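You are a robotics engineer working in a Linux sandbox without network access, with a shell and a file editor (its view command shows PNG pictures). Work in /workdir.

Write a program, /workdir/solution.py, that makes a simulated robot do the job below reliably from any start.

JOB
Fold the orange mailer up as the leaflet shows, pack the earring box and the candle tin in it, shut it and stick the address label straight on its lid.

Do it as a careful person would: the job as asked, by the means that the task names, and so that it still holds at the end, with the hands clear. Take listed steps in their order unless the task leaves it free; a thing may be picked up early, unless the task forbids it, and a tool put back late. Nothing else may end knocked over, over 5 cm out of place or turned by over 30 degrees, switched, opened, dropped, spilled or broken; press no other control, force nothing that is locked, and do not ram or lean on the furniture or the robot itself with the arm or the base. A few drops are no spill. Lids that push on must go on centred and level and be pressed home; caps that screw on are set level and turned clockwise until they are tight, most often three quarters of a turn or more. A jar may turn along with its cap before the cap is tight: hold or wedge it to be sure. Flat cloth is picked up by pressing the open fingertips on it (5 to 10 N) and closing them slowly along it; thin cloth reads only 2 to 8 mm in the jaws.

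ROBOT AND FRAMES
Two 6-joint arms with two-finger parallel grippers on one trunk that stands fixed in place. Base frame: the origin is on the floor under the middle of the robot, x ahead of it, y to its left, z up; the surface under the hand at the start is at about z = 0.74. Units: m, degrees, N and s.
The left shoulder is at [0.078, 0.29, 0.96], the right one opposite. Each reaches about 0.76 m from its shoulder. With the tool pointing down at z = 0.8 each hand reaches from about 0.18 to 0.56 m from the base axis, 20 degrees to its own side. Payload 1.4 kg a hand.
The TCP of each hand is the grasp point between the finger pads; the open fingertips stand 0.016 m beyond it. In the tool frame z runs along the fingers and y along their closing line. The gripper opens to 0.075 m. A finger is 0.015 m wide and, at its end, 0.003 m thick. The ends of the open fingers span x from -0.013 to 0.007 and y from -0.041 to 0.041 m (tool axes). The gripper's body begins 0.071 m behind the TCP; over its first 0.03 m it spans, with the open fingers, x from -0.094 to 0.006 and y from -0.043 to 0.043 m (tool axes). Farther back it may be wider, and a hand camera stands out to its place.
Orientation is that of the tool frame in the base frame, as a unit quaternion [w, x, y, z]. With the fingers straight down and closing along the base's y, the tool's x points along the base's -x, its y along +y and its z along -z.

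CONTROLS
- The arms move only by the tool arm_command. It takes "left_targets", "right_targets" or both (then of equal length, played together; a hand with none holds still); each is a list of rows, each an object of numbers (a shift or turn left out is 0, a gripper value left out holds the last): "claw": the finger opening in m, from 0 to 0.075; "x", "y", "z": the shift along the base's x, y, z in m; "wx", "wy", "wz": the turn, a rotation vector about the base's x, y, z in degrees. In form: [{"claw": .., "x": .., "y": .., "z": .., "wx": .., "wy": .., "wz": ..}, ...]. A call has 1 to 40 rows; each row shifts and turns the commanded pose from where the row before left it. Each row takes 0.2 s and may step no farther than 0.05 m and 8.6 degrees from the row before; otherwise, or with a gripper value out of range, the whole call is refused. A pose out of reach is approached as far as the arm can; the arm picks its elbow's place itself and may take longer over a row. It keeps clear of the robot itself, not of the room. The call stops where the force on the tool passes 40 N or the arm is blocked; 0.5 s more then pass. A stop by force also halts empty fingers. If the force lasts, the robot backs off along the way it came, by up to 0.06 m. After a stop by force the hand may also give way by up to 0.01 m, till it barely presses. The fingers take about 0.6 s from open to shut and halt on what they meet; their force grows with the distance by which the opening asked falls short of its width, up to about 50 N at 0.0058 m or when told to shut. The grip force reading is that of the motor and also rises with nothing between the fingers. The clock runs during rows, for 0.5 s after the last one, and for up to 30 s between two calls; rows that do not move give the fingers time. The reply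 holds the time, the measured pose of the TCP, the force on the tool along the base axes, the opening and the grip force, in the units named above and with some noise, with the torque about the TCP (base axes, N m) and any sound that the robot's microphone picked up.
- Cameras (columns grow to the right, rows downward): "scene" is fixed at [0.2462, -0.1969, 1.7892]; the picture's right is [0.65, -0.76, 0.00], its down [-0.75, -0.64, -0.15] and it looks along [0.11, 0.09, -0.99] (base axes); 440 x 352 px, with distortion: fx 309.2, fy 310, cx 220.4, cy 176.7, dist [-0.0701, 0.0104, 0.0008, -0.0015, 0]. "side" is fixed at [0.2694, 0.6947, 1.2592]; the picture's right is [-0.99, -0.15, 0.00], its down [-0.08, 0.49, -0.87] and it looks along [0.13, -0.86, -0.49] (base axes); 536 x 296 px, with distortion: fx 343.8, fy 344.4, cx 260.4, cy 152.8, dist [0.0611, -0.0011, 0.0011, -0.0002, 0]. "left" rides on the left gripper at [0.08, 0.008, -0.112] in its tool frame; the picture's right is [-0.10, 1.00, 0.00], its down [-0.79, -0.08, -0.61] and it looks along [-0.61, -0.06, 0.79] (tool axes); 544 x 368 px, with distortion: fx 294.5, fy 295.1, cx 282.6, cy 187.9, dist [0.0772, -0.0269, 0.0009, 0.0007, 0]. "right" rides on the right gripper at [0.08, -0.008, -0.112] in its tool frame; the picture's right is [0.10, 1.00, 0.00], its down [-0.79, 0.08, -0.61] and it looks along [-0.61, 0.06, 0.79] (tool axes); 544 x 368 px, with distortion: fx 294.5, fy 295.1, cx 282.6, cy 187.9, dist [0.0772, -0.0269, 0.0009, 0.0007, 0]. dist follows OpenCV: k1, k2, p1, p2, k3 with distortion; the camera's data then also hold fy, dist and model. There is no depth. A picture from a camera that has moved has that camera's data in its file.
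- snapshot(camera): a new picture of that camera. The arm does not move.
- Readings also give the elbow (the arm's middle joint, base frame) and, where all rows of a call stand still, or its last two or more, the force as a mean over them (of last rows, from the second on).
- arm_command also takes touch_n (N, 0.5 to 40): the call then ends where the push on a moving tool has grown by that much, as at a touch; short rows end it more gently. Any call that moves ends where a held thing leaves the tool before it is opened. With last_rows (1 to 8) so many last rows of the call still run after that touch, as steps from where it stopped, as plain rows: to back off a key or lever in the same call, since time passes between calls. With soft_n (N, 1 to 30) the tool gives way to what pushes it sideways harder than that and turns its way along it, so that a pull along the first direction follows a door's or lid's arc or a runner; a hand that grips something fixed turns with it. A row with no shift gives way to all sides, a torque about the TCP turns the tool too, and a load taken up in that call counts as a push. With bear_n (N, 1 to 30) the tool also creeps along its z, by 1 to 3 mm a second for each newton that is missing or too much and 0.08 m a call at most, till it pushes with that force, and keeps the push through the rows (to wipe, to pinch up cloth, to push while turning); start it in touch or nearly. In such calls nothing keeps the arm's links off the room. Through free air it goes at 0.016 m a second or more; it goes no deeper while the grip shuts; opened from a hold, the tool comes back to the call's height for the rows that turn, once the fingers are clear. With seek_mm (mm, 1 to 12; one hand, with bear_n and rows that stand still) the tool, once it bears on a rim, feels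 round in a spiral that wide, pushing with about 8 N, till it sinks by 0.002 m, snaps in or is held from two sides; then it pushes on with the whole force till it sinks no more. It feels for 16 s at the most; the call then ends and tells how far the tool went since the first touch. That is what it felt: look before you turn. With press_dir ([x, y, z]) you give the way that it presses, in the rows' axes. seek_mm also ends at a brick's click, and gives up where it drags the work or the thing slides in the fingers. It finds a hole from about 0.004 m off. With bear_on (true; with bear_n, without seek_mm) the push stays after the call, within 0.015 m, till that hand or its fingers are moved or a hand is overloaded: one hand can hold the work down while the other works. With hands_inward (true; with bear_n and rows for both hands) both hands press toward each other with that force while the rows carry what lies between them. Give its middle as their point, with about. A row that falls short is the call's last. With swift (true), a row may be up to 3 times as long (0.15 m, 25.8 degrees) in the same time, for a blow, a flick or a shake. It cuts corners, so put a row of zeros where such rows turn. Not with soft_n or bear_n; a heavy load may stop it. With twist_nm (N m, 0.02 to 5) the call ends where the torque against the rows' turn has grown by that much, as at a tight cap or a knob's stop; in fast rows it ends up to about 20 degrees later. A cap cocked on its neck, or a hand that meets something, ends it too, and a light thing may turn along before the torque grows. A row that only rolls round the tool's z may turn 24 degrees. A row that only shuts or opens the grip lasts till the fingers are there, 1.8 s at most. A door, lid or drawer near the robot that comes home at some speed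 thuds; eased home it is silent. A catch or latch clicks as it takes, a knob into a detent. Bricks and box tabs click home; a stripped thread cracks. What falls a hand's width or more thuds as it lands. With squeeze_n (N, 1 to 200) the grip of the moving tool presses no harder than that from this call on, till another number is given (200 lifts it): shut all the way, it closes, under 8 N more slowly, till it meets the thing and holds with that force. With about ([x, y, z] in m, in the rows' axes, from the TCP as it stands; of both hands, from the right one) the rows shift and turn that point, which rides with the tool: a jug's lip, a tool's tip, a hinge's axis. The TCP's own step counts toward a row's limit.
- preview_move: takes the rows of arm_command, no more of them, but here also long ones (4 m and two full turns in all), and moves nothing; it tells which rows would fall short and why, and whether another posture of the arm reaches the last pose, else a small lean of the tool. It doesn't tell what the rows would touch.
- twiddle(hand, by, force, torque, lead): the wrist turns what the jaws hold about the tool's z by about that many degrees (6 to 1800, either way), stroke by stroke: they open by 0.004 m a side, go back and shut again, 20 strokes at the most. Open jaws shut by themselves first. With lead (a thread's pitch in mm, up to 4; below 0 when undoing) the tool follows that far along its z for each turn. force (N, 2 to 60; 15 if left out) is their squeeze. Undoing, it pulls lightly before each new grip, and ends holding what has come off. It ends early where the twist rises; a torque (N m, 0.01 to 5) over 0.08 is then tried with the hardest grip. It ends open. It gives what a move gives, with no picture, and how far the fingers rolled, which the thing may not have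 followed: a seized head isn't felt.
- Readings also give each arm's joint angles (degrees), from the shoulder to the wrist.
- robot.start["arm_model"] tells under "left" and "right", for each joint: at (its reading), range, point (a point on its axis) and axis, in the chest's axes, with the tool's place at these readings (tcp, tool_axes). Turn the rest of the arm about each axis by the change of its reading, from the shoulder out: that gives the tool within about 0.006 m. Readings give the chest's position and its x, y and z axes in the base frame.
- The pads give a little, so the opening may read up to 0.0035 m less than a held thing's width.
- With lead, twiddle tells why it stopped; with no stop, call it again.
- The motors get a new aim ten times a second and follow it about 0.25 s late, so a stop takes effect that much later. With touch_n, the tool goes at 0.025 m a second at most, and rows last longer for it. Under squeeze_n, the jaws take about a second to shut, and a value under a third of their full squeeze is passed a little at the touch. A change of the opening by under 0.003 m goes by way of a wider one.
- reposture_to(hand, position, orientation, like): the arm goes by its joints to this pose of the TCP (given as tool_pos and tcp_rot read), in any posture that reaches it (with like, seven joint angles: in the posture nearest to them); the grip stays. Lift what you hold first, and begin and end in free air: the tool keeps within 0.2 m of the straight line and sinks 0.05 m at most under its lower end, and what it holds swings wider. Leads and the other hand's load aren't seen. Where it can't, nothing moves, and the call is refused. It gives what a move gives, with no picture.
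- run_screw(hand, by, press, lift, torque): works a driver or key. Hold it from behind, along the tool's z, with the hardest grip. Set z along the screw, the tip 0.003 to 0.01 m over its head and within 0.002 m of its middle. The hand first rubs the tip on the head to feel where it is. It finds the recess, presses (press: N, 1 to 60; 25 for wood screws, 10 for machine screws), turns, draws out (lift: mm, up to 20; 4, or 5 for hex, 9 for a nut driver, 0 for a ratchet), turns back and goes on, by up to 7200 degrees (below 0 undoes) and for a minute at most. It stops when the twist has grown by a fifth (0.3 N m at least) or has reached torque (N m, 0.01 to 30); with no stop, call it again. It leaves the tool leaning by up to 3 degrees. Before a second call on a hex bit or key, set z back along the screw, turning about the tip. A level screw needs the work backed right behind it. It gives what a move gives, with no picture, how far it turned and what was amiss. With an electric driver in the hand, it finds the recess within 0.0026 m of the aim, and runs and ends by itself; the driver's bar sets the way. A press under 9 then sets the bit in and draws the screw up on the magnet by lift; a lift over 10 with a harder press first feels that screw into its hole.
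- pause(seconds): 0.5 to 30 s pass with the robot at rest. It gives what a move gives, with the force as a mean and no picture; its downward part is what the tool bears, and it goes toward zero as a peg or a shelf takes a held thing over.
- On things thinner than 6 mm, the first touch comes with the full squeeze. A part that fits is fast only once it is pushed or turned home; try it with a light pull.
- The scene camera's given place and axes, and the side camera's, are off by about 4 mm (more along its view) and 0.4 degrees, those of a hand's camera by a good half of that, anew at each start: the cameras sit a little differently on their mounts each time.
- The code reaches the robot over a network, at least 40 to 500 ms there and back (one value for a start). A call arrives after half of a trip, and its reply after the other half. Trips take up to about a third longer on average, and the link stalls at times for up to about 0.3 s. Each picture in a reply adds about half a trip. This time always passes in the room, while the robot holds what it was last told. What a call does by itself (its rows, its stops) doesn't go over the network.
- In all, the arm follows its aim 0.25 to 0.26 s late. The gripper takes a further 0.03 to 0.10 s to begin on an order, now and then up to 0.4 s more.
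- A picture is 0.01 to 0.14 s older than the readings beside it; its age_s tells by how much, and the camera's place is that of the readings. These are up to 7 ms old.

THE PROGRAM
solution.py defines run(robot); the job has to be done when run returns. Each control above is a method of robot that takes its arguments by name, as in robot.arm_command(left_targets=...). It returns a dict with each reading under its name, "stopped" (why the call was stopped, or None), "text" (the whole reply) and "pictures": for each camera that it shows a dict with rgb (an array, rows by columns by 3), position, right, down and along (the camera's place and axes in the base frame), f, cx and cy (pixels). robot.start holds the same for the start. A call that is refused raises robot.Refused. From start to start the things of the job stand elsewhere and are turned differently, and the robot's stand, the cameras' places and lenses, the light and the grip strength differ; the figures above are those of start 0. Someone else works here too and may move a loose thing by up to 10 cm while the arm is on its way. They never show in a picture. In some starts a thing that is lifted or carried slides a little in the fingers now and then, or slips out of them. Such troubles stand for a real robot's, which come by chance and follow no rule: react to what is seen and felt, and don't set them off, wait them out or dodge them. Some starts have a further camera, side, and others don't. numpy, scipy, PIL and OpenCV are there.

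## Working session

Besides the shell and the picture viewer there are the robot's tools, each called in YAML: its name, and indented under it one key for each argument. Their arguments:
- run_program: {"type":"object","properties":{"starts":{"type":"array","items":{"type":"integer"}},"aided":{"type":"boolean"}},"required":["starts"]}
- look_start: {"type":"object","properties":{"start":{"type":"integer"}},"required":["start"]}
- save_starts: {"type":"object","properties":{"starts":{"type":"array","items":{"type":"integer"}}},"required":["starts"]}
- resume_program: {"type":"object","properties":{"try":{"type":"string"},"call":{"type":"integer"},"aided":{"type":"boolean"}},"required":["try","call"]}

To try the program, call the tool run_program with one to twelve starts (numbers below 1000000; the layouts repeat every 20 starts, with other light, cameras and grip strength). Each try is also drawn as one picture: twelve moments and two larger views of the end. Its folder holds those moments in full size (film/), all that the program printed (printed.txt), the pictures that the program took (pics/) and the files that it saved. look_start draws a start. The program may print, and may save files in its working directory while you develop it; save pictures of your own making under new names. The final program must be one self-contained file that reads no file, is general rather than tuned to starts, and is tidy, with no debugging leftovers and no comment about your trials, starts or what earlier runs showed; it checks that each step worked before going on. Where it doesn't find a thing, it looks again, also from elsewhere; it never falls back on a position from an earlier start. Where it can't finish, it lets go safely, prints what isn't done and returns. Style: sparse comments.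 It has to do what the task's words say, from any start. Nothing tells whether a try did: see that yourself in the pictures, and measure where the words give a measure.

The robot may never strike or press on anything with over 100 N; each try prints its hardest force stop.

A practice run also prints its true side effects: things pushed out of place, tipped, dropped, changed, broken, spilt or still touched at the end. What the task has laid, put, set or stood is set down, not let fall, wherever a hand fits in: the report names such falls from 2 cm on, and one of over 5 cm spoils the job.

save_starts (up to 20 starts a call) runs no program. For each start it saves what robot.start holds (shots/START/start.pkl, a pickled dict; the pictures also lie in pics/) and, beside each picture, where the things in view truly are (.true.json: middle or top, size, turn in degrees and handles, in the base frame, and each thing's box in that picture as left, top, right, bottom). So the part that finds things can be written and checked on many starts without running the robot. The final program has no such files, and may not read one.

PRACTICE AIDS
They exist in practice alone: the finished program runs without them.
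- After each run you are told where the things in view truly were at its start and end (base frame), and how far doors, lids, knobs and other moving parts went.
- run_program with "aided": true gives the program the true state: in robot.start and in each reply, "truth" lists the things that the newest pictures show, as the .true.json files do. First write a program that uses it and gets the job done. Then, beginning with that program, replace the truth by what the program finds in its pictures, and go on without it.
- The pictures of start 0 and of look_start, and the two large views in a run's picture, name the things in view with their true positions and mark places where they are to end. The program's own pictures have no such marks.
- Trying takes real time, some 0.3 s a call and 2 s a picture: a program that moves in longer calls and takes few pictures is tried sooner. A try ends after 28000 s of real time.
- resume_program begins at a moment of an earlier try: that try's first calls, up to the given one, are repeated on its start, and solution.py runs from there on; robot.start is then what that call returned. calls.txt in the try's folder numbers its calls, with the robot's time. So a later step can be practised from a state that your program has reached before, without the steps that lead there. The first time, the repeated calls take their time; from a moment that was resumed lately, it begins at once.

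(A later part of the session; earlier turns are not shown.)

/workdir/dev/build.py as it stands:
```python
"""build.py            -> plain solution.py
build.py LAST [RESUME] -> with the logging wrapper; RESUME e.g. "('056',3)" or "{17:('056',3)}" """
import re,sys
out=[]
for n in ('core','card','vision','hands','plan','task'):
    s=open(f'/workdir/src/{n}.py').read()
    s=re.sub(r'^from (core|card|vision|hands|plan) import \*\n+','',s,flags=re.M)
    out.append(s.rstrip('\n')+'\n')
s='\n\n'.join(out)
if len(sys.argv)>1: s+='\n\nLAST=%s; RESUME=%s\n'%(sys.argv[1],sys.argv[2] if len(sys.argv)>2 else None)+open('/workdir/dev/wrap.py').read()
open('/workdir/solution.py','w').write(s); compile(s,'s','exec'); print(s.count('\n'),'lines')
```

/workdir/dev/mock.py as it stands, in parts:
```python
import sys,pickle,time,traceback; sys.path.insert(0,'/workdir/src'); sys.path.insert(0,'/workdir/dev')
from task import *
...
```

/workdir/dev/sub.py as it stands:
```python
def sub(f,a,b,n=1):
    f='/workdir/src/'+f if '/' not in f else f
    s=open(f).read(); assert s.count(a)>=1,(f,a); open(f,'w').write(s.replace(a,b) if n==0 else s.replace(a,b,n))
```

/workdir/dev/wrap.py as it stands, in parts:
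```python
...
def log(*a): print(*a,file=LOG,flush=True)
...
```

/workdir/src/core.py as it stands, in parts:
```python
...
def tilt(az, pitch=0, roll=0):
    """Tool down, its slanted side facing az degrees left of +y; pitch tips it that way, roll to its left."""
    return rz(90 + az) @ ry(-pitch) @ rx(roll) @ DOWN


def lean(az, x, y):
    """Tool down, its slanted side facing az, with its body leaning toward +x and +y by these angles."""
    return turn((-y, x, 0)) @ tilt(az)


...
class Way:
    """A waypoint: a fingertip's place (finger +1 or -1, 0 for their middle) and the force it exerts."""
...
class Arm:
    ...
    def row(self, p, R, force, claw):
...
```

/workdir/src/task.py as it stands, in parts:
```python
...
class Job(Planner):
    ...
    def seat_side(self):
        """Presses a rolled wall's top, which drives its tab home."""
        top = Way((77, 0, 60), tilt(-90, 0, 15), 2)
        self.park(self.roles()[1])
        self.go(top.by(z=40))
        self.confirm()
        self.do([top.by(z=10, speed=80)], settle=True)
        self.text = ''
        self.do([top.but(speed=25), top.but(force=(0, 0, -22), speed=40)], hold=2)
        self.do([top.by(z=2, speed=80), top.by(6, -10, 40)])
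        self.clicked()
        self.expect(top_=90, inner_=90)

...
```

```bash
cd /workdir; python - <<'E'
import sys; sys.path.insert(0,'/workdir/dev')
from sub import sub
sub('task.py',"top = Way((77, 0, 60), tilt(-90, 0, 15), 2)","top = Way((78, -8, 60), lean(-52, -3, -22), 2)")
E
(OMP_NUM_THREADS=1 python dev/mock.py 1 & OMP_NUM_THREADS=1 python dev/mock.py 6; wait); python dev/build.py 17
cat > dev/ov.sh <<'E'
for d in runs/$1_start*; do echo "## $d $(grep -c SHOVE $d/log.txt) shoves"; awk '/^==/{c=$2} /TROUBLE|JUMP|GAVE|END|Traceback|Error|  ! /{ if ($0!~/left the tool/ || $0~/click/) print c":"$0}' $d/log.txt | sed 's/stopped in row.*left the tool.*one//; s/ (the readings.*//; s/approached as far as the arm can//; s/None //' | cut -c1-130; grep -h "^label" $d/printed.txt; done
E
```

```text
6 front 207 pps30 30 30 s30 s30 s26 30 30 30 28 p28 ps30 30 30 s29 29  | t 754 calls 315 pics 107 cpu 13 bad 0
1 front 324 pss30 30 30 s23 s30 s16 s30 30 30 30 p30 p21 s23 s30 s20 20  | t 786 calls 332 pics 119 cpu 15 bad 0
2161 lines
```

run_program:
  starts: [9,10,11,12,13,17]
  aided: true

```text
start 9: the program ran to its end; ended at 383 s after 192 calls; force stops 0; side effects: none; picture: runs/066_start9/film.png
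truly, at the start (base frame, m): orange mailer middle [0.498, -0.19, 0.741], turned 43.0 degrees; earring box middle [0.601, 0.15, 0.748], turned -114.0 degrees; orange mailer inside top [0.496, -0.187, 0.743], turned 43.0 degrees; candle tin middle [0.68, 0.036, 0.748], turned 120.0 degrees; address label middle [0.633, -0.391, 0.815], turned -123.0 degrees; orange mailer left back ear middle [0.37, -0.203, 0.741], turned to 0.0 degrees (shut 90.0, open 0.0); orange mailer left inner wall middle [0.37, -0.311, 0.741], turned to -0.0 degrees (shut 90.0, open 0.0); orange mailer left wall top middle [0.393, -0.29, 0.741], turned to -0.0 degrees (shut 90.0, open 0.0); orange mailer left lid wing middle [0.321, -0.138, 0.741], turned to 0.0 degrees (shut 90.0, open 0.0); orange mailer left outer wall middle [0.416, -0.268, 0.741], turned to -0.0 degrees (shut 90.0, open 0.0); orange mailer back wall middle [0.443, -0.132, 0.741], turned to -0.0 degrees (shut 90.0, open 0.0); orange mailer left front ear middle [0.478, -0.318, 0.741], turned to -0.0 degrees (shut 90.0, open 0.0); orange mailer lid middle [0.389, -0.074, 0.741], turned to -0.0 degrees (shut 90.0, open 0.0); chimney middle [0.509, 0.405, 0.76], turned -90.0 degrees; chimney middle [0.509, 0.455, 0.76], turned -90.0 degrees; gravestone middle [0.509, 0.52, 0.766], turned -90.0 degrees
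truly, at the end (base frame, m): orange mailer middle [0.495, 0.003, 0.788], turned -96.0 degrees; earring box middle [0.413, 0.368, 0.748], turned -34.0 degrees; orange mailer inside top [0.498, 0.003, 0.785], turned -96.0 degrees; candle tin middle [0.68, 0.036, 0.748], turned 120.0 degrees; address label middle [0.633, -0.391, 0.815], turned -123.0 degrees; orange mailer right front ear middle [0.499, -0.076, 0.845], turned to 93.0 degrees (shut 90.0, open 0.0); orange mailer front wall middle [0.488, 0.004, 0.858], turned to 60.3 degrees (shut 90.0, open 0.0); orange mailer left front ear middle [0.498, 0.106, 0.857], turned to 0.0 degrees (shut 90.0, open 0.0); orange mailer right outer wall middle [0.484, -0.109, 0.788], turned to 0.2 degrees (shut 90.0, open 0.0); orange mailer right wall top middle [0.481, -0.141, 0.788], turned to 0.0 degrees (shut 90.0, open 0.0); orange mailer right inner wall middle [0.478, -0.172, 0.788], turned to 0.0 degrees (shut 90.0, open 0.0); orange mailer right back ear middle [0.535, -0.082, 0.767], turned to 86.2 degrees (shut 90.0, open 0.0); orange mailer left outer wall middle [0.506, 0.115, 0.788], turned to 0.3 degrees (shut 90.0, open 0.0); orange mailer left wall top middle [0.51, 0.148, 0.788], turned to -0.0 degrees (shut 90.0, open 0.0); orange mailer left inner wall middle [0.513, 0.179, 0.788], turned to 0.0 degrees (shut 90.0, open 0.0); orange mailer back wall middle [0.547, -0.002, 0.744], turned to 68.8 degrees (shut 90.0, open 0.0)
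truly, parts that move: orange mailer left back ear turns from 90 (shut) to 0 (open) degrees: 0 at the start, -1 to 0 on the way, -0.9 at the end; orange mailer left inner wall turns from 90 (shut) to 0 (open) degrees: -0 at the start, -0 to -0 on the way, 0 at the end; orange mailer left wall top turns from 90 (shut) to 0 (open) degrees: -0 at the start, -0 to -0 on the way, -0 at the end; orange mailer left lid wing turns from 90 (shut) to 0 (open) degrees: 0 at the start, -1.5 to 0 on the way, -1.5 at the end; orange mailer left outer wall turns from 90 (shut) to 0 (open) degrees: -0 at the start, -0.4 to 0.7 on the way, 0.3 at the end; orange mailer back wall turns from 90 (shut) to 0 (open) degrees: -0 at the start, -0.1 to 138.7 on the way, 68.8 at the end; orange mailer left front ear turns from 90 (shut) to 0 (open) degrees: -0 at the start, -0 to -0 on the way, 0 at the end; orange mailer lid turns from 90 (shut) to 0 (open) degrees: -0 at the start, -0 to 15.5 on the way, 3.2 at the end
the mailer does not look as it should
the mailer does not look as it should
gave up at the left ears

start 10: the program ran to its end; ended at 999 s after 545 calls; force stops 1, the hardest at 40 N; side effects: order box front is still touched; picture: runs/066_start10/film.png
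truly, at the start (base frame, m): orange mailer middle [0.466, 0.025, 0.741], turned 129.0 degrees; earring box middle [0.421, 0.339, 0.748], turned -159.0 degrees; orange mailer inside top [0.463, 0.023, 0.743], turned 129.0 degrees; candle tin middle [0.525, 0.221, 0.748], turned -77.0 degrees; address label middle [0.562, -0.357, 0.815], turned -62.0 degrees; orange mailer right inner wall middle [0.354, 0.161, 0.741], turned to -0.0 degrees (shut 90.0, open 0.0); orange mailer right wall top middle [0.374, 0.137, 0.741], turned to -0.0 degrees (shut 90.0, open 0.0); orange mailer right back ear middle [0.34, 0.054, 0.741], turned to 0.0 degrees (shut 90.0, open 0.0); orange mailer right outer wall middle [0.395, 0.112, 0.741], turned to -0.0 degrees (shut 90.0, open 0.0); orange mailer tuck flap middle [0.285, -0.124, 0.741], turned to -0.0 degrees (shut 90.0, open 0.0); orange mailer right lid wing middle [0.284, -0.004, 0.741], turned to 0.0 degrees (shut 90.0, open 0.0); orange mailer lid middle [0.343, -0.076, 0.741], turned to -0.0 degrees (shut 90.0, open 0.0); orange mailer right front ear middle [0.462, 0.154, 0.741], turned to -0.0 degrees (shut 90.0, open 0.0); orange mailer back wall middle [0.404, -0.026, 0.741], turned to -0.0 degrees (shut 90.0, open 0.0); orange mailer left lid wing middle [0.402, -0.148, 0.741], turned to 0.0 degrees (shut 90.0, open 0.0); orange mailer left back ear middle [0.47, -0.104, 0.741], turned to 0.0 degrees (shut 90.0, open 0.0)
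truly, at the end (base frame, m): orange mailer middle [0.296, -0.064, 0.793], turned -49.0 degrees; earring box middle [0.359, -0.067, 0.755], turned 41.0 degrees; orange mailer inside top [0.297, -0.063, 0.789], turned -49.0 degrees; candle tin middle [0.307, -0.02, 0.752], turned -77.0 degrees; address label middle [0.562, -0.357, 0.815], turned -62.0 degrees; orange mailer right front ear middle [0.369, -0.106, 0.822], turned to 89.4 degrees (shut 90.0, open 0.0); orange mailer front wall middle [0.318, -0.045, 0.844], turned to 90.3 degrees (shut 90.0, open 0.0); orange mailer right wall top middle [0.392, -0.087, 0.793], turned to 92.0 degrees (shut 90.0, open 0.0); orange mailer right inner wall middle [0.368, -0.102, 0.793], turned to 87.3 degrees (shut 90.0, open 0.0); orange mailer right outer wall middle [0.373, -0.108, 0.793], turned to 89.5 degrees (shut 90.0, open 0.0); orange mailer right lid wing middle [0.414, -0.054, 0.78], turned to 96.8 degrees (shut 90.0, open 0.0); orange mailer tuck flap middle [0.404, 0.029, 0.803], turned to 85.7 degrees (shut 90.0, open 0.0); orange mailer right back ear middle [0.369, -0.107, 0.764], turned to 89.4 degrees (shut 90.0, open 0.0); orange mailer left lid wing middle [0.313, 0.072, 0.767], turned to 20.3 degrees (shut 90.0, open 0.0); orange mailer left wall top middle [0.288, 0.035, 0.793], turned to 94.9 degrees (shut 90.0, open 0.0); orange mailer lid middle [0.375, 0.004, 0.76], turned to 22.7 degrees (shut 90.0, open 0.0)
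truly, parts that move: orange mailer right inner wall turns from 90 (shut) to 0 (open) degrees: -0 at the start, -0 to 109.5 on the way, 87.3 at the end; orange mailer right wall top turns from 90 (shut) to 0 (open) degrees: -0 at the start, -0 to 94.3 on the way, 92 at the end; orange mailer right back ear turns from 90 (shut) to 0 (open) degrees: 0 at the start, -0.9 to 152.1 on the way, 89.4 at the end; orange mailer right outer wall turns from 90 (shut) to 0 (open) degrees: -0 at the start, -0.3 to 90.4 on the way, 89.5 at the end; orange mailer tuck flap turns from 90 (shut) to 0 (open) degrees: -0 at the start, -0.1 to 158.6 on the way, 85.7 at the end; orange mailer right lid wing turns from 90 (shut) to 0 (open) degrees: 0 at the start, 0 to 164.1 on the way, 96.8 at the end; orange mailer lid turns from 90 (shut) to 0 (open) degrees: -0 at the start, -0.7 to 49.2 on the way, 22.7 at the end; orange mailer right front ear turns from 90 (shut) to 0 (open) degrees: -0 at the start, -0 to 161.6 on the way, 89.4 at the end
a hand has met something on its way
a hand has met something on its way
a hand has met something on its way
a move was stopped: stopped in row 3 (left hand): the force on the tool passed its limit at 40 N (the readings are from after the stop); the commanded pose is now the measured one
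a hand has met something on its way
a hand has met something on its way
the mailer does not look as it should
gave up at shutting the lid

start 11: the program ran to its end; ended at 1020 s after 621 calls; force stops 0; side effects: none; picture: runs/066_start11/film.png
truly, at the start (base frame, m): orange mailer middle [0.372, 0.114, 0.741], turned -136.0 degrees; earring box middle [0.343, 0.383, 0.748], turned 75.0 degrees; orange mailer inside top [0.375, 0.111, 0.743], turned -136.0 degrees; candle tin middle [0.485, 0.355, 0.748], turned 147.0 degrees; address label middle [0.455, -0.201, 0.815], turned -94.0 degrees; orange mailer right inner wall middle [0.244, -0.008, 0.741], turned to -0.0 degrees (shut 90.0, open 0.0); orange mailer right wall top middle [0.267, 0.014, 0.741], turned to -0.0 degrees (shut 90.0, open 0.0); orange mailer right outer wall middle [0.291, 0.036, 0.741], turned to -0.0 degrees (shut 90.0, open 0.0); orange mailer right back ear middle [0.353, -0.014, 0.741], turned to 0.0 degrees (shut 90.0, open 0.0); orange mailer right front ear middle [0.243, 0.1, 0.741], turned to -0.0 degrees (shut 90.0, open 0.0); orange mailer right lid wing middle [0.415, -0.066, 0.741], turned to 0.0 degrees (shut 90.0, open 0.0); orange mailer front wall middle [0.317, 0.172, 0.741], turned to 0.0 degrees (shut 90.0, open 0.0); orange mailer left front ear middle [0.392, 0.242, 0.741], turned to -0.0 degrees (shut 90.0, open 0.0); orange mailer back wall middle [0.428, 0.055, 0.741], turned to -0.0 degrees (shut 90.0, open 0.0); orange mailer lid middle [0.482, -0.002, 0.741], turned to -0.0 degrees (shut 90.0, open 0.0); orange mailer left outer wall middle [0.454, 0.192, 0.741], turned to -0.0 degrees (shut 90.0, open 0.0)
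truly, at the end (base frame, m): orange mailer middle [0.516, -0.022, 0.741], turned -95.0 degrees; earring box middle [0.507, -0.053, 0.751], turned -5.0 degrees; orange mailer inside top [0.52, -0.022, 0.743], turned -95.0 degrees; candle tin middle [0.51, 0.012, 0.751], turned 113.0 degrees; address label middle [0.455, -0.201, 0.815], turned -94.0 degrees; orange mailer tuck flap middle [0.526, -0.023, 0.903], turned to 70.1 degrees (shut 90.0, open 0.0); orange mailer right lid wing middle [0.532, -0.094, 0.846], turned to 95.4 degrees (shut 90.0, open 0.0); orange mailer right wall top middle [0.509, -0.102, 0.799], turned to 93.0 degrees (shut 90.0, open 0.0); orange mailer right front ear middle [0.48, -0.099, 0.769], turned to 89.5 degrees (shut 90.0, open 0.0); orange mailer lid middle [0.559, -0.026, 0.849], turned to 7.6 degrees (shut 90.0, open 0.0); orange mailer front wall middle [0.465, -0.017, 0.77], turned to 90.0 degrees (shut 90.0, open 0.0); orange mailer left lid wing middle [0.552, 0.062, 0.847], turned to 44.4 degrees (shut 90.0, open 0.0); orange mailer right inner wall middle [0.509, -0.098, 0.771], turned to 86.3 degrees (shut 90.0, open 0.0); orange mailer right outer wall middle [0.509, -0.105, 0.771], turned to 89.5 degrees (shut 90.0, open 0.0); orange mailer left wall top middle [0.524, 0.058, 0.799], turned to 93.1 degrees (shut 90.0, open 0.0); orange mailer right back ear middle [0.537, -0.104, 0.769], turned to 89.5 degrees (shut 90.0, open 0.0)
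truly, parts that move: orange mailer right inner wall turns from 90 (shut) to 0 (open) degrees: -0 at the start, -0 to 110.7 on the way, 86.3 at the end; orange mailer right wall top turns from 90 (shut) to 0 (open) degrees: -0 at the start, -0 to 95 on the way, 93 at the end; orange mailer right outer wall turns from 90 (shut) to 0 (open) degrees: -0 at the start, -0.3 to 90.4 on the way, 89.5 at the end; orange mailer right back ear turns from 90 (shut) to 0 (open) degrees: 0 at the start, -1.1 to 152.2 on the way, 89.5 at the end; orange mailer right front ear turns from 90 (shut) to 0 (open) degrees: -0 at the start, -0 to 162.8 on the way, 89.5 at the end; orange mailer right lid wing turns from 90 (shut) to 0 (open) degrees: 0 at the start, 0 to 161.5 on the way, 95.4 at the end; orange mailer front wall turns from 90 (shut) to 0 (open) degrees: 0 at the start, -0.3 to 105.6 on the way, 90 at the end; orange mailer left front ear turns from 90 (shut) to 0 (open) degrees: -0 at the start, -0 to 163.6 on the way, 89.6 at the end
a hand has met something on its way
a hand has met something on its way
a hand has met something on its way
the mailer does not look as it should
gave up at shutting the lid

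start 12: the program ran to its end; ended at 1256 s after 633 calls; force stops 0; side effects: none; picture: runs/066_start12/film.png
truly, at the start (base frame, m): orange mailer middle [0.407, -0.006, 0.741], turned -42.0 degrees; earring box middle [0.275, 0.22, 0.748], turned 23.0 degrees; orange mailer inside top [0.41, -0.003, 0.743], turned -42.0 degrees; candle tin middle [0.358, 0.33, 0.748], turned 79.0 degrees; address label middle [0.485, -0.417, 0.815], turned -69.0 degrees; orange mailer left back ear middle [0.384, 0.121, 0.741], turned to 0.0 degrees (shut 90.0, open 0.0); orange mailer left lid wing middle [0.445, 0.175, 0.741], turned to 0.0 degrees (shut 90.0, open 0.0); orange mailer left wall top middle [0.299, 0.091, 0.741], turned to -0.0 degrees (shut 90.0, open 0.0); orange mailer left inner wall middle [0.276, 0.112, 0.741], turned to -0.0 degrees (shut 90.0, open 0.0); orange mailer left outer wall middle [0.323, 0.069, 0.741], turned to -0.0 degrees (shut 90.0, open 0.0); orange mailer back wall middle [0.461, 0.054, 0.741], turned to -0.0 degrees (shut 90.0, open 0.0); orange mailer lid middle [0.514, 0.112, 0.741], turned to -0.0 degrees (shut 90.0, open 0.0); orange mailer front wall middle [0.353, -0.066, 0.741], turned to 0.0 degrees (shut 90.0, open 0.0); orange mailer left front ear middle [0.278, 0.003, 0.741], turned to -0.0 degrees (shut 90.0, open 0.0); orange mailer tuck flap middle [0.564, 0.168, 0.741], turned to -0.0 degrees (shut 90.0, open 0.0); orange mailer right front ear middle [0.43, -0.133, 0.741], turned to -0.0 degrees (shut 90.0, open 0.0)
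truly, at the end (base frame, m): orange mailer middle [0.47, 0.093, 0.741], turned -82.0 degrees; earring box middle [0.467, 0.055, 0.751], turned -171.0 degrees; orange mailer inside top [0.474, 0.093, 0.743], turned -82.0 degrees; candle tin middle [0.45, 0.118, 0.751], turned 15.0 degrees; address label middle [0.485, -0.417, 0.815], turned -69.0 degrees; orange mailer tuck flap middle [0.484, 0.095, 0.903], turned to 73.1 degrees (shut 90.0, open 0.0); orange mailer left lid wing middle [0.488, 0.183, 0.848], turned to 45.0 degrees (shut 90.0, open 0.0); orange mailer left wall top middle [0.459, 0.172, 0.799], turned to 93.3 degrees (shut 90.0, open 0.0); orange mailer lid middle [0.515, 0.099, 0.849], turned to 5.4 degrees (shut 90.0, open 0.0); orange mailer left front ear middle [0.43, 0.168, 0.769], turned to 89.4 degrees (shut 90.0, open 0.0); orange mailer right lid wing middle [0.504, 0.026, 0.847], turned to 93.0 degrees (shut 90.0, open 0.0); orange mailer left inner wall middle [0.46, 0.168, 0.771], turned to 86.0 degrees (shut 90.0, open 0.0); orange mailer left outer wall middle [0.459, 0.175, 0.771], turned to 89.5 degrees (shut 90.0, open 0.0); orange mailer right wall top middle [0.481, 0.013, 0.799], turned to 91.7 degrees (shut 90.0, open 0.0); orange mailer front wall middle [0.419, 0.086, 0.77], turned to 89.2 degrees (shut 90.0, open 0.0); orange mailer right front ear middle [0.452, 0.009, 0.769], turned to 90.0 degrees (shut 90.0, open 0.0)
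truly, parts that move: orange mailer left back ear turns from 90 (shut) to 0 (open) degrees: 0 at the start, -0.9 to 155.9 on the way, 89.5 at the end; orange mailer left lid wing turns from 90 (shut) to 0 (open) degrees: 0 at the start, -1.5 to 78.8 on the way, 45 at the end; orange mailer left wall top turns from 90 (shut) to 0 (open) degrees: -0 at the start, -0 to 98.3 on the way, 93.3 at the end; orange mailer left inner wall turns from 90 (shut) to 0 (open) degrees: -0 at the start, -0 to 109.4 on the way, 86 at the end; orange mailer left outer wall turns from 90 (shut) to 0 (open) degrees: -0 at the start, -0.2 to 90.5 on the way, 89.5 at the end; orange mailer back wall turns from 90 (shut) to 0 (open) degrees: -0 at the start, -0 to 138.3 on the way, 91 at the end; orange mailer lid turns from 90 (shut) to 0 (open) degrees: -0 at the start, -0.1 to 17.3 on the way, 5.4 at the end; orange mailer front wall turns from 90 (shut) to 0 (open) degrees: 0 at the start, 0 to 105.7 on the way, 89.2 at the end
a move was stopped: out of reach
a hand has met something on its way
a hand has met something on its way
a hand has met something on its way
a hand has met something on its way
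a hand has met something on its way
a hand has met something on its way
the mailer has not taken the fold
gave up at the left lid wing

start 13: the program ran to its end; ended at 1041 s after 529 calls; force stops 0; side effects: none; picture: runs/066_start13/film.png
truly, at the start (base frame, m): orange mailer middle [0.394, 0.019, 0.741], turned -64.0 degrees; earring box middle [0.353, 0.428, 0.748], turned -166.0 degrees; orange mailer inside top [0.398, 0.02, 0.743], turned -64.0 degrees; candle tin middle [0.437, 0.301, 0.748], turned -103.0 degrees; address label middle [0.59, -0.266, 0.815], turned -105.0 degrees; orange mailer left inner wall middle [0.317, 0.177, 0.741], turned to -0.0 degrees (shut 90.0, open 0.0); orange mailer front wall middle [0.322, -0.016, 0.741], turned to 0.0 degrees (shut 90.0, open 0.0); orange mailer left wall top middle [0.331, 0.149, 0.741], turned to -0.0 degrees (shut 90.0, open 0.0); orange mailer right front ear middle [0.368, -0.108, 0.741], turned to -0.0 degrees (shut 90.0, open 0.0); orange mailer left outer wall middle [0.345, 0.12, 0.741], turned to -0.0 degrees (shut 90.0, open 0.0); orange mailer left back ear middle [0.421, 0.145, 0.741], turned to 0.0 degrees (shut 90.0, open 0.0); orange mailer left front ear middle [0.278, 0.076, 0.741], turned to -0.0 degrees (shut 90.0, open 0.0); orange mailer right outer wall middle [0.443, -0.083, 0.741], turned to -0.0 degrees (shut 90.0, open 0.0); orange mailer left lid wing middle [0.497, 0.172, 0.741], turned to 0.0 degrees (shut 90.0, open 0.0); orange mailer right wall top middle [0.457, -0.112, 0.741], turned to -0.0 degrees (shut 90.0, open 0.0); orange mailer right inner wall middle [0.471, -0.14, 0.741], turned to -0.0 degrees (shut 90.0, open 0.0)
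truly, at the end (base frame, m): orange mailer middle [0.431, 0.039, 0.741], turned -86.0 degrees; earring box middle [0.42, 0.01, 0.751], turned -178.0 degrees; orange mailer inside top [0.435, 0.039, 0.743], turned -86.0 degrees; candle tin middle [0.413, 0.069, 0.751], turned -104.0 degrees; address label middle [0.428, 0.028, 0.799], turned -86.0 degrees; orange mailer left front ear middle [0.393, 0.117, 0.771], turned to 89.4 degrees (shut 90.0, open 0.0); orange mailer left wall top middle [0.425, 0.119, 0.799], turned to 93.0 degrees (shut 90.0, open 0.0); orange mailer left outer wall middle [0.425, 0.122, 0.771], turned to 89.5 degrees (shut 90.0, open 0.0); orange mailer left inner wall middle [0.426, 0.115, 0.771], turned to 86.3 degrees (shut 90.0, open 0.0); orange mailer left lid wing middle [0.427, 0.108, 0.776], turned to 98.9 degrees (shut 90.0, open 0.0); orange mailer front wall middle [0.376, 0.035, 0.77], turned to 84.3 degrees (shut 90.0, open 0.0); orange mailer tuck flap middle [0.382, 0.036, 0.769], turned to 88.1 degrees (shut 90.0, open 0.0); orange mailer right front ear middle [0.404, -0.043, 0.771], turned to 89.4 degrees (shut 90.0, open 0.0); orange mailer right wall top middle [0.436, -0.041, 0.799], turned to 92.4 degrees (shut 90.0, open 0.0); orange mailer left back ear middle [0.454, 0.121, 0.769], turned to 89.5 degrees (shut 90.0, open 0.0); orange mailer lid middle [0.431, 0.039, 0.797], turned to 91.3 degrees (shut 90.0, open 0.0)
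truly, parts that move: orange mailer left inner wall turns from 90 (shut) to 0 (open) degrees: -0 at the start, -0 to 102.1 on the way, 86.3 at the end; orange mailer front wall turns from 90 (shut) to 0 (open) degrees: 0 at the start, 0 to 105.5 on the way, 84.3 at the end; orange mailer left wall top turns from 90 (shut) to 0 (open) degrees: -0 at the start, -0 to 98.3 on the way, 93 at the end; orange mailer right front ear turns from 90 (shut) to 0 (open) degrees: -0 at the start, -0 to 161.9 on the way, 89.4 at the end; orange mailer left outer wall turns from 90 (shut) to 0 (open) degrees: -0 at the start, -0.3 to 90.4 on the way, 89.5 at the end; orange mailer left back ear turns from 90 (shut) to 0 (open) degrees: 0 at the start, 0 to 153.5 on the way, 89.5 at the end; orange mailer left front ear turns from 90 (shut) to 0 (open) degrees: -0 at the start, -0 to 162.3 on the way, 89.4 at the end; orange mailer right outer wall turns from 90 (shut) to 0 (open) degrees: -0 at the start, -0.2 to 90.5 on the way, 89.5 at the end
a hand has met something on its way
label [10. -3.  0.] -1.5 0.9663554
reached the end

start 17: the program ran to its end; ended at 892 s after 538 calls; force stops 0; side effects: none; picture: runs/066_start17/film.png
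truly, at the start (base frame, m): orange mailer middle [0.376, -0.01, 0.741], turned -97.0 degrees; earring box middle [0.351, 0.301, 0.748], turned -130.0 degrees; orange mailer inside top [0.38, -0.011, 0.743], turned -97.0 degrees; candle tin middle [0.451, 0.268, 0.748], turned -139.0 degrees; address label middle [0.388, -0.325, 0.815], turned -88.0 degrees; orange mailer right front ear middle [0.285, -0.102, 0.741], turned to -0.0 degrees (shut 90.0, open 0.0); orange mailer front wall middle [0.296, 0.0, 0.741], turned to 0.0 degrees (shut 90.0, open 0.0); orange mailer right outer wall middle [0.362, -0.122, 0.741], turned to -0.0 degrees (shut 90.0, open 0.0); orange mailer right wall top middle [0.358, -0.154, 0.741], turned to -0.0 degrees (shut 90.0, open 0.0); orange mailer right inner wall middle [0.354, -0.185, 0.741], turned to -0.0 degrees (shut 90.0, open 0.0); orange mailer left inner wall middle [0.398, 0.165, 0.741], turned to -0.0 degrees (shut 90.0, open 0.0); orange mailer left wall top middle [0.394, 0.134, 0.741], turned to -0.0 degrees (shut 90.0, open 0.0); orange mailer left front ear middle [0.31, 0.101, 0.741], turned to -0.0 degrees (shut 90.0, open 0.0); orange mailer left outer wall middle [0.39, 0.102, 0.741], turned to -0.0 degrees (shut 90.0, open 0.0); orange mailer right back ear middle [0.442, -0.121, 0.741], turned to 0.0 degrees (shut 90.0, open 0.0); orange mailer back wall middle [0.456, -0.02, 0.741], turned to -0.0 degrees (shut 90.0, open 0.0)
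truly, at the end (base frame, m): orange mailer middle [0.475, -0.092, 0.741], turned -102.0 degrees; earring box middle [0.463, -0.116, 0.751], turned 167.0 degrees; orange mailer inside top [0.479, -0.093, 0.743], turned -102.0 degrees; candle tin middle [0.475, -0.054, 0.751], turned -161.0 degrees; address label middle [0.388, -0.325, 0.815], turned -88.0 degrees; orange mailer tuck flap middle [0.487, -0.095, 0.901], turned to 75.8 degrees (shut 90.0, open 0.0); orange mailer right lid wing middle [0.486, -0.184, 0.847], turned to 43.9 degrees (shut 90.0, open 0.0); orange mailer right wall top middle [0.459, -0.171, 0.799], turned to 91.2 degrees (shut 90.0, open 0.0); orange mailer lid middle [0.518, -0.101, 0.849], turned to 6.5 degrees (shut 90.0, open 0.0); orange mailer right front ear middle [0.43, -0.165, 0.769], turned to 89.4 degrees (shut 90.0, open 0.0); orange mailer left wall top middle [0.492, -0.014, 0.8], turned to 89.7 degrees (shut 90.0, open 0.0); orange mailer left lid wing middle [0.537, -0.01, 0.849], turned to 0.3 degrees (shut 90.0, open 0.0); orange mailer front wall middle [0.425, -0.082, 0.77], turned to 89.2 degrees (shut 90.0, open 0.0); orange mailer left front ear middle [0.463, -0.008, 0.769], turned to 89.7 degrees (shut 90.0, open 0.0); orange mailer right inner wall middle [0.46, -0.167, 0.771], turned to 88.1 degrees (shut 90.0, open 0.0); orange mailer right outer wall middle [0.458, -0.174, 0.771], turned to 89.5 degrees (shut 90.0, open 0.0)
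truly, parts that move: orange mailer right front ear turns from 90 (shut) to 0 (open) degrees: -0 at the start, -0 to 162.6 on the way, 89.4 at the end; orange mailer front wall turns from 90 (shut) to 0 (open) degrees: 0 at the start, 0 to 106.6 on the way, 89.2 at the end; orange mailer right outer wall turns from 90 (shut) to 0 (open) degrees: -0 at the start, -0.3 to 90.4 on the way, 89.5 at the end; orange mailer right wall top turns from 90 (shut) to 0 (open) degrees: -0 at the start, -0 to 91.8 on the way, 91.2 at the end; orange mailer right inner wall turns from 90 (shut) to 0 (open) degrees: -0 at the start, -0 to 109.3 on the way, 88.1 at the end; orange mailer left inner wall turns from 90 (shut) to 0 (open) degrees: -0 at the start, -0 to 109.3 on the way, 89.6 at the end; orange mailer left wall top turns from 90 (shut) to 0 (open) degrees: -0 at the start, -0 to 93.4 on the way, 89.7 at the end; orange mailer left front ear turns from 90 (shut) to 0 (open) degrees: -0 at the start, -0 to 161.9 on the way, 89.7 at the end
a hand has met something on its way
a hand has met something on its way
a hand has met something on its way
a hand has met something on its way
a hand has met something on its way
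a hand has met something on its way
the mailer has not taken the fold
gave up at the right lid wing
```

```bash
cd /workdir; sh dev/ov.sh 066
```

```text
## runs/066_start10 7 shoves
6:  ! 234 heard: click
7:  ! 272 heard: click
14:  JUMP 441 orange mailer (28 55)
14:  JUMP 441 earring box (31 53)
14:  JUMP 441 candle tin (25 53)
14:  TROUBLE 441 a hand has met something on its way
14:  JUMP 452 orange mailer (17 49)
14:  JUMP 452 earring box (19 47)
14:  JUMP 452 candle tin (14 46)
14:  TROUBLE 452 a hand has met something on its way
14:  JUMP 464 orange mailer (8 36)
14:  JUMP 464 earring box (10 34)
14:  JUMP 464 candle tin (7 33)
14:  TROUBLE 464 a hand has met something on its way
14:  ! 476 stopped in row 3 (left hand): the force on the tool passed its limit at 40 N
14:  TROUBLE 476 a move was stopped: stopped in row 3 (left hand): the force on the tool passed its limit at 40 N
15:  JUMP 488 orange mailer (41 -32)
15:  JUMP 488 earring box (40 -31)
15:  JUMP 488 candle tin (40 -30)
15:  TROUBLE 488 a hand has met something on its way
15:  JUMP 501 orange mailer (37 -31)
15:  JUMP 501 earring box (35 -30)
15:  JUMP 501 candle tin (36 -30)
15:  TROUBLE 501 a hand has met something on its way
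15:  JUMP 541 earring box (33 28)
15:  JUMP 541 candle tin (26 22)
15:  TROUBLE 545 the mailer does not look as it should
15:GAVE UP shutting the lid
## runs/066_start11 10 shoves
6:  ! 280 heard: click
7:  ! 386 heard: click
14:  JUMP 587 orange mailer (23 59)
14:  JUMP 587 earring box (26 56)
14:  JUMP 587 candle tin (20 58)
14:  TROUBLE 587 a hand has met something on its way
14:  JUMP 599 orange mailer (33 -48)
14:  JUMP 599 earring box (31 -48)
14:  JUMP 599 candle tin (34 -46)
14:  TROUBLE 599 a hand has met something on its way
15:  JUMP 612 orange mailer (21 -46)
15:  JUMP 612 earring box (20 -44)
15:  JUMP 612 candle tin (22 -43)
15:  TROUBLE 612 a hand has met something on its way
15:  TROUBLE 621 the mailer does not look as it should
15:GAVE UP shutting the lid
## runs/066_start12 5 shoves
6:  ! 278 left hand out of reach, : row 1 (row 1: the arm would meet the other arm; short by 0.044 m and 7.0 degrees) right hand o
6:  TROUBLE 278 a move was stopped: out of reach
6:  ! 281 right hand out of reach, : row 1 (row 1: the arm would meet the other arm; short by 0.014 m and 0.0 degrees)
6:  ! 283 right hand out of reach, : row 1 (row 1: the arm would meet the other arm; short by 0.026 m and 0.0 degrees)
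6:  ! 285 right hand out of reach, : row 1 (row 1: the arm would meet the other arm; short by 0.038 m and 0.0 degrees)
6:  ! 286 left hand out of reach, : row 5 (row 5: the arm would meet the other arm; short by 0.011 m and 2.0 degrees)
6:  ! 289 left hand out of reach, : row 5 (row 5: the arm would meet the other arm; short by 0.004 m and 0.0 degrees)
6:  ! 291 left hand out of reach, : row 1 (row 1: the arm would meet the other arm; short by 0.012 m and 1.0 degrees)
6:  ! 293 left hand out of reach, : row 1 (row 1: the arm would meet the other arm; short by 0.022 m and 1.0 degrees)
6:  ! 295 left hand out of reach, : row 1 (row 1: the arm would meet the other arm; short by 0.03 m and 2.0 degrees)
6:  ! 297 left hand out of reach, : row 1 (row 1: the arm would meet the other arm; short by 0.039 m and 3.0 degrees)
6:  ! 333 heard: click
7:  ! 375 heard: click
14:  JUMP 514 orange mailer (29 45)
14:  JUMP 514 earring box (30 45)
14:  JUMP 514 candle tin (28 46)
14:  TROUBLE 514 a hand has met something on its way
14:  JUMP 525 orange mailer (25 42)
14:  JUMP 525 earring box (24 40)
14:  JUMP 525 candle tin (25 40)
14:  TROUBLE 525 a hand has met something on its way
14:  JUMP 575 orange mailer (23 50)
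14:  JUMP 575 earring box (25 49)
14:  JUMP 575 candle tin (18 49)
14:  TROUBLE 575 a hand has met something on its way
14:  JUMP 586 orange mailer (14 46)
14:  JUMP 586 earring box (15 42)
14:  JUMP 586 candle tin (11 43)
14:  TROUBLE 586 a hand has met something on its way
14:  JUMP 598 orange mailer (11 44)
14:  JUMP 598 earring box (11 41)
14:  JUMP 598 candle tin (9 41)
14:  TROUBLE 598 a hand has met something on its way
14:  JUMP 625 orange mailer (25 52)
14:  JUMP 625 earring box (27 50)
14:  JUMP 625 candle tin (21 48)
14:  TROUBLE 625 a hand has met something on its way
14:  TROUBLE 633 the mailer has not taken the fold
14:GAVE UP the left lid wing
## runs/066_start13 4 shoves
6:  ! 246 heard: click
7:  ! 283 heard: click
14:  JUMP 424 orange mailer (26 46)
14:  JUMP 424 earring box (26 46)
14:  JUMP 424 candle tin (26 45)
14:  TROUBLE 424 a hand has met something on its way
17:END 529 1040.6
label [10. -3.  0.] -1.5 0.9663554
## runs/066_start17 6 shoves
6:  ! 259 heard: click
7:  ! 300 heard: click
13:  JUMP 456 orange mailer (28 -54)
13:  JUMP 456 earring box (25 -55)
13:  JUMP 456 candle tin (31 -55)
13:  TROUBLE 456 a hand has met something on its way
13:  JUMP 467 orange mailer (16 -48)
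13:  JUMP 467 earring box (14 -46)
13:  JUMP 467 candle tin (17 -46)
13:  TROUBLE 467 a hand has met something on its way
13:  JUMP 478 orange mailer (10 -47)
13:  JUMP 478 earring box (7 -45)
13:  JUMP 478 candle tin (12 -44)
13:  TROUBLE 478 a hand has met something on its way
13:  JUMP 489 orange mailer (8 -44)
13:  JUMP 489 earring box (7 -43)
13:  JUMP 489 candle tin (9 -42)
13:  TROUBLE 489 a hand has met something on its way
13:  JUMP 518 orange mailer (25 -52)
13:  JUMP 518 earring box (22 -50)
13:  JUMP 518 candle tin (27 -51)
13:  TROUBLE 518 a hand has met something on its way
13:  JUMP 529 orange mailer (20 -49)
13:  JUMP 529 earring box (17 -48)
13:  JUMP 529 candle tin (21 -48)
13:  TROUBLE 529 a hand has met something on its way
13:  TROUBLE 538 the mailer has not taken the fold
13:GAVE UP the right lid wing
## runs/066_start9 3 shoves
5:  JUMP 173 orange mailer (26 -3)
5:  TROUBLE 185 the mailer does not look as it should
5:  TROUBLE 192 the mailer does not look as it should
5:GAVE UP the left ears
```

```bash
cd /workdir; ls; wc -l src/*
```

```text
dev
pics
runs
shots
solution.py
src
start0
v
      0 src/__pycache__
     59 src/card.py
    484 src/core.py
    307 src/hands.py
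    293 src/plan.py
    485 src/task.py
    450 src/vision.py
   2078 total
```

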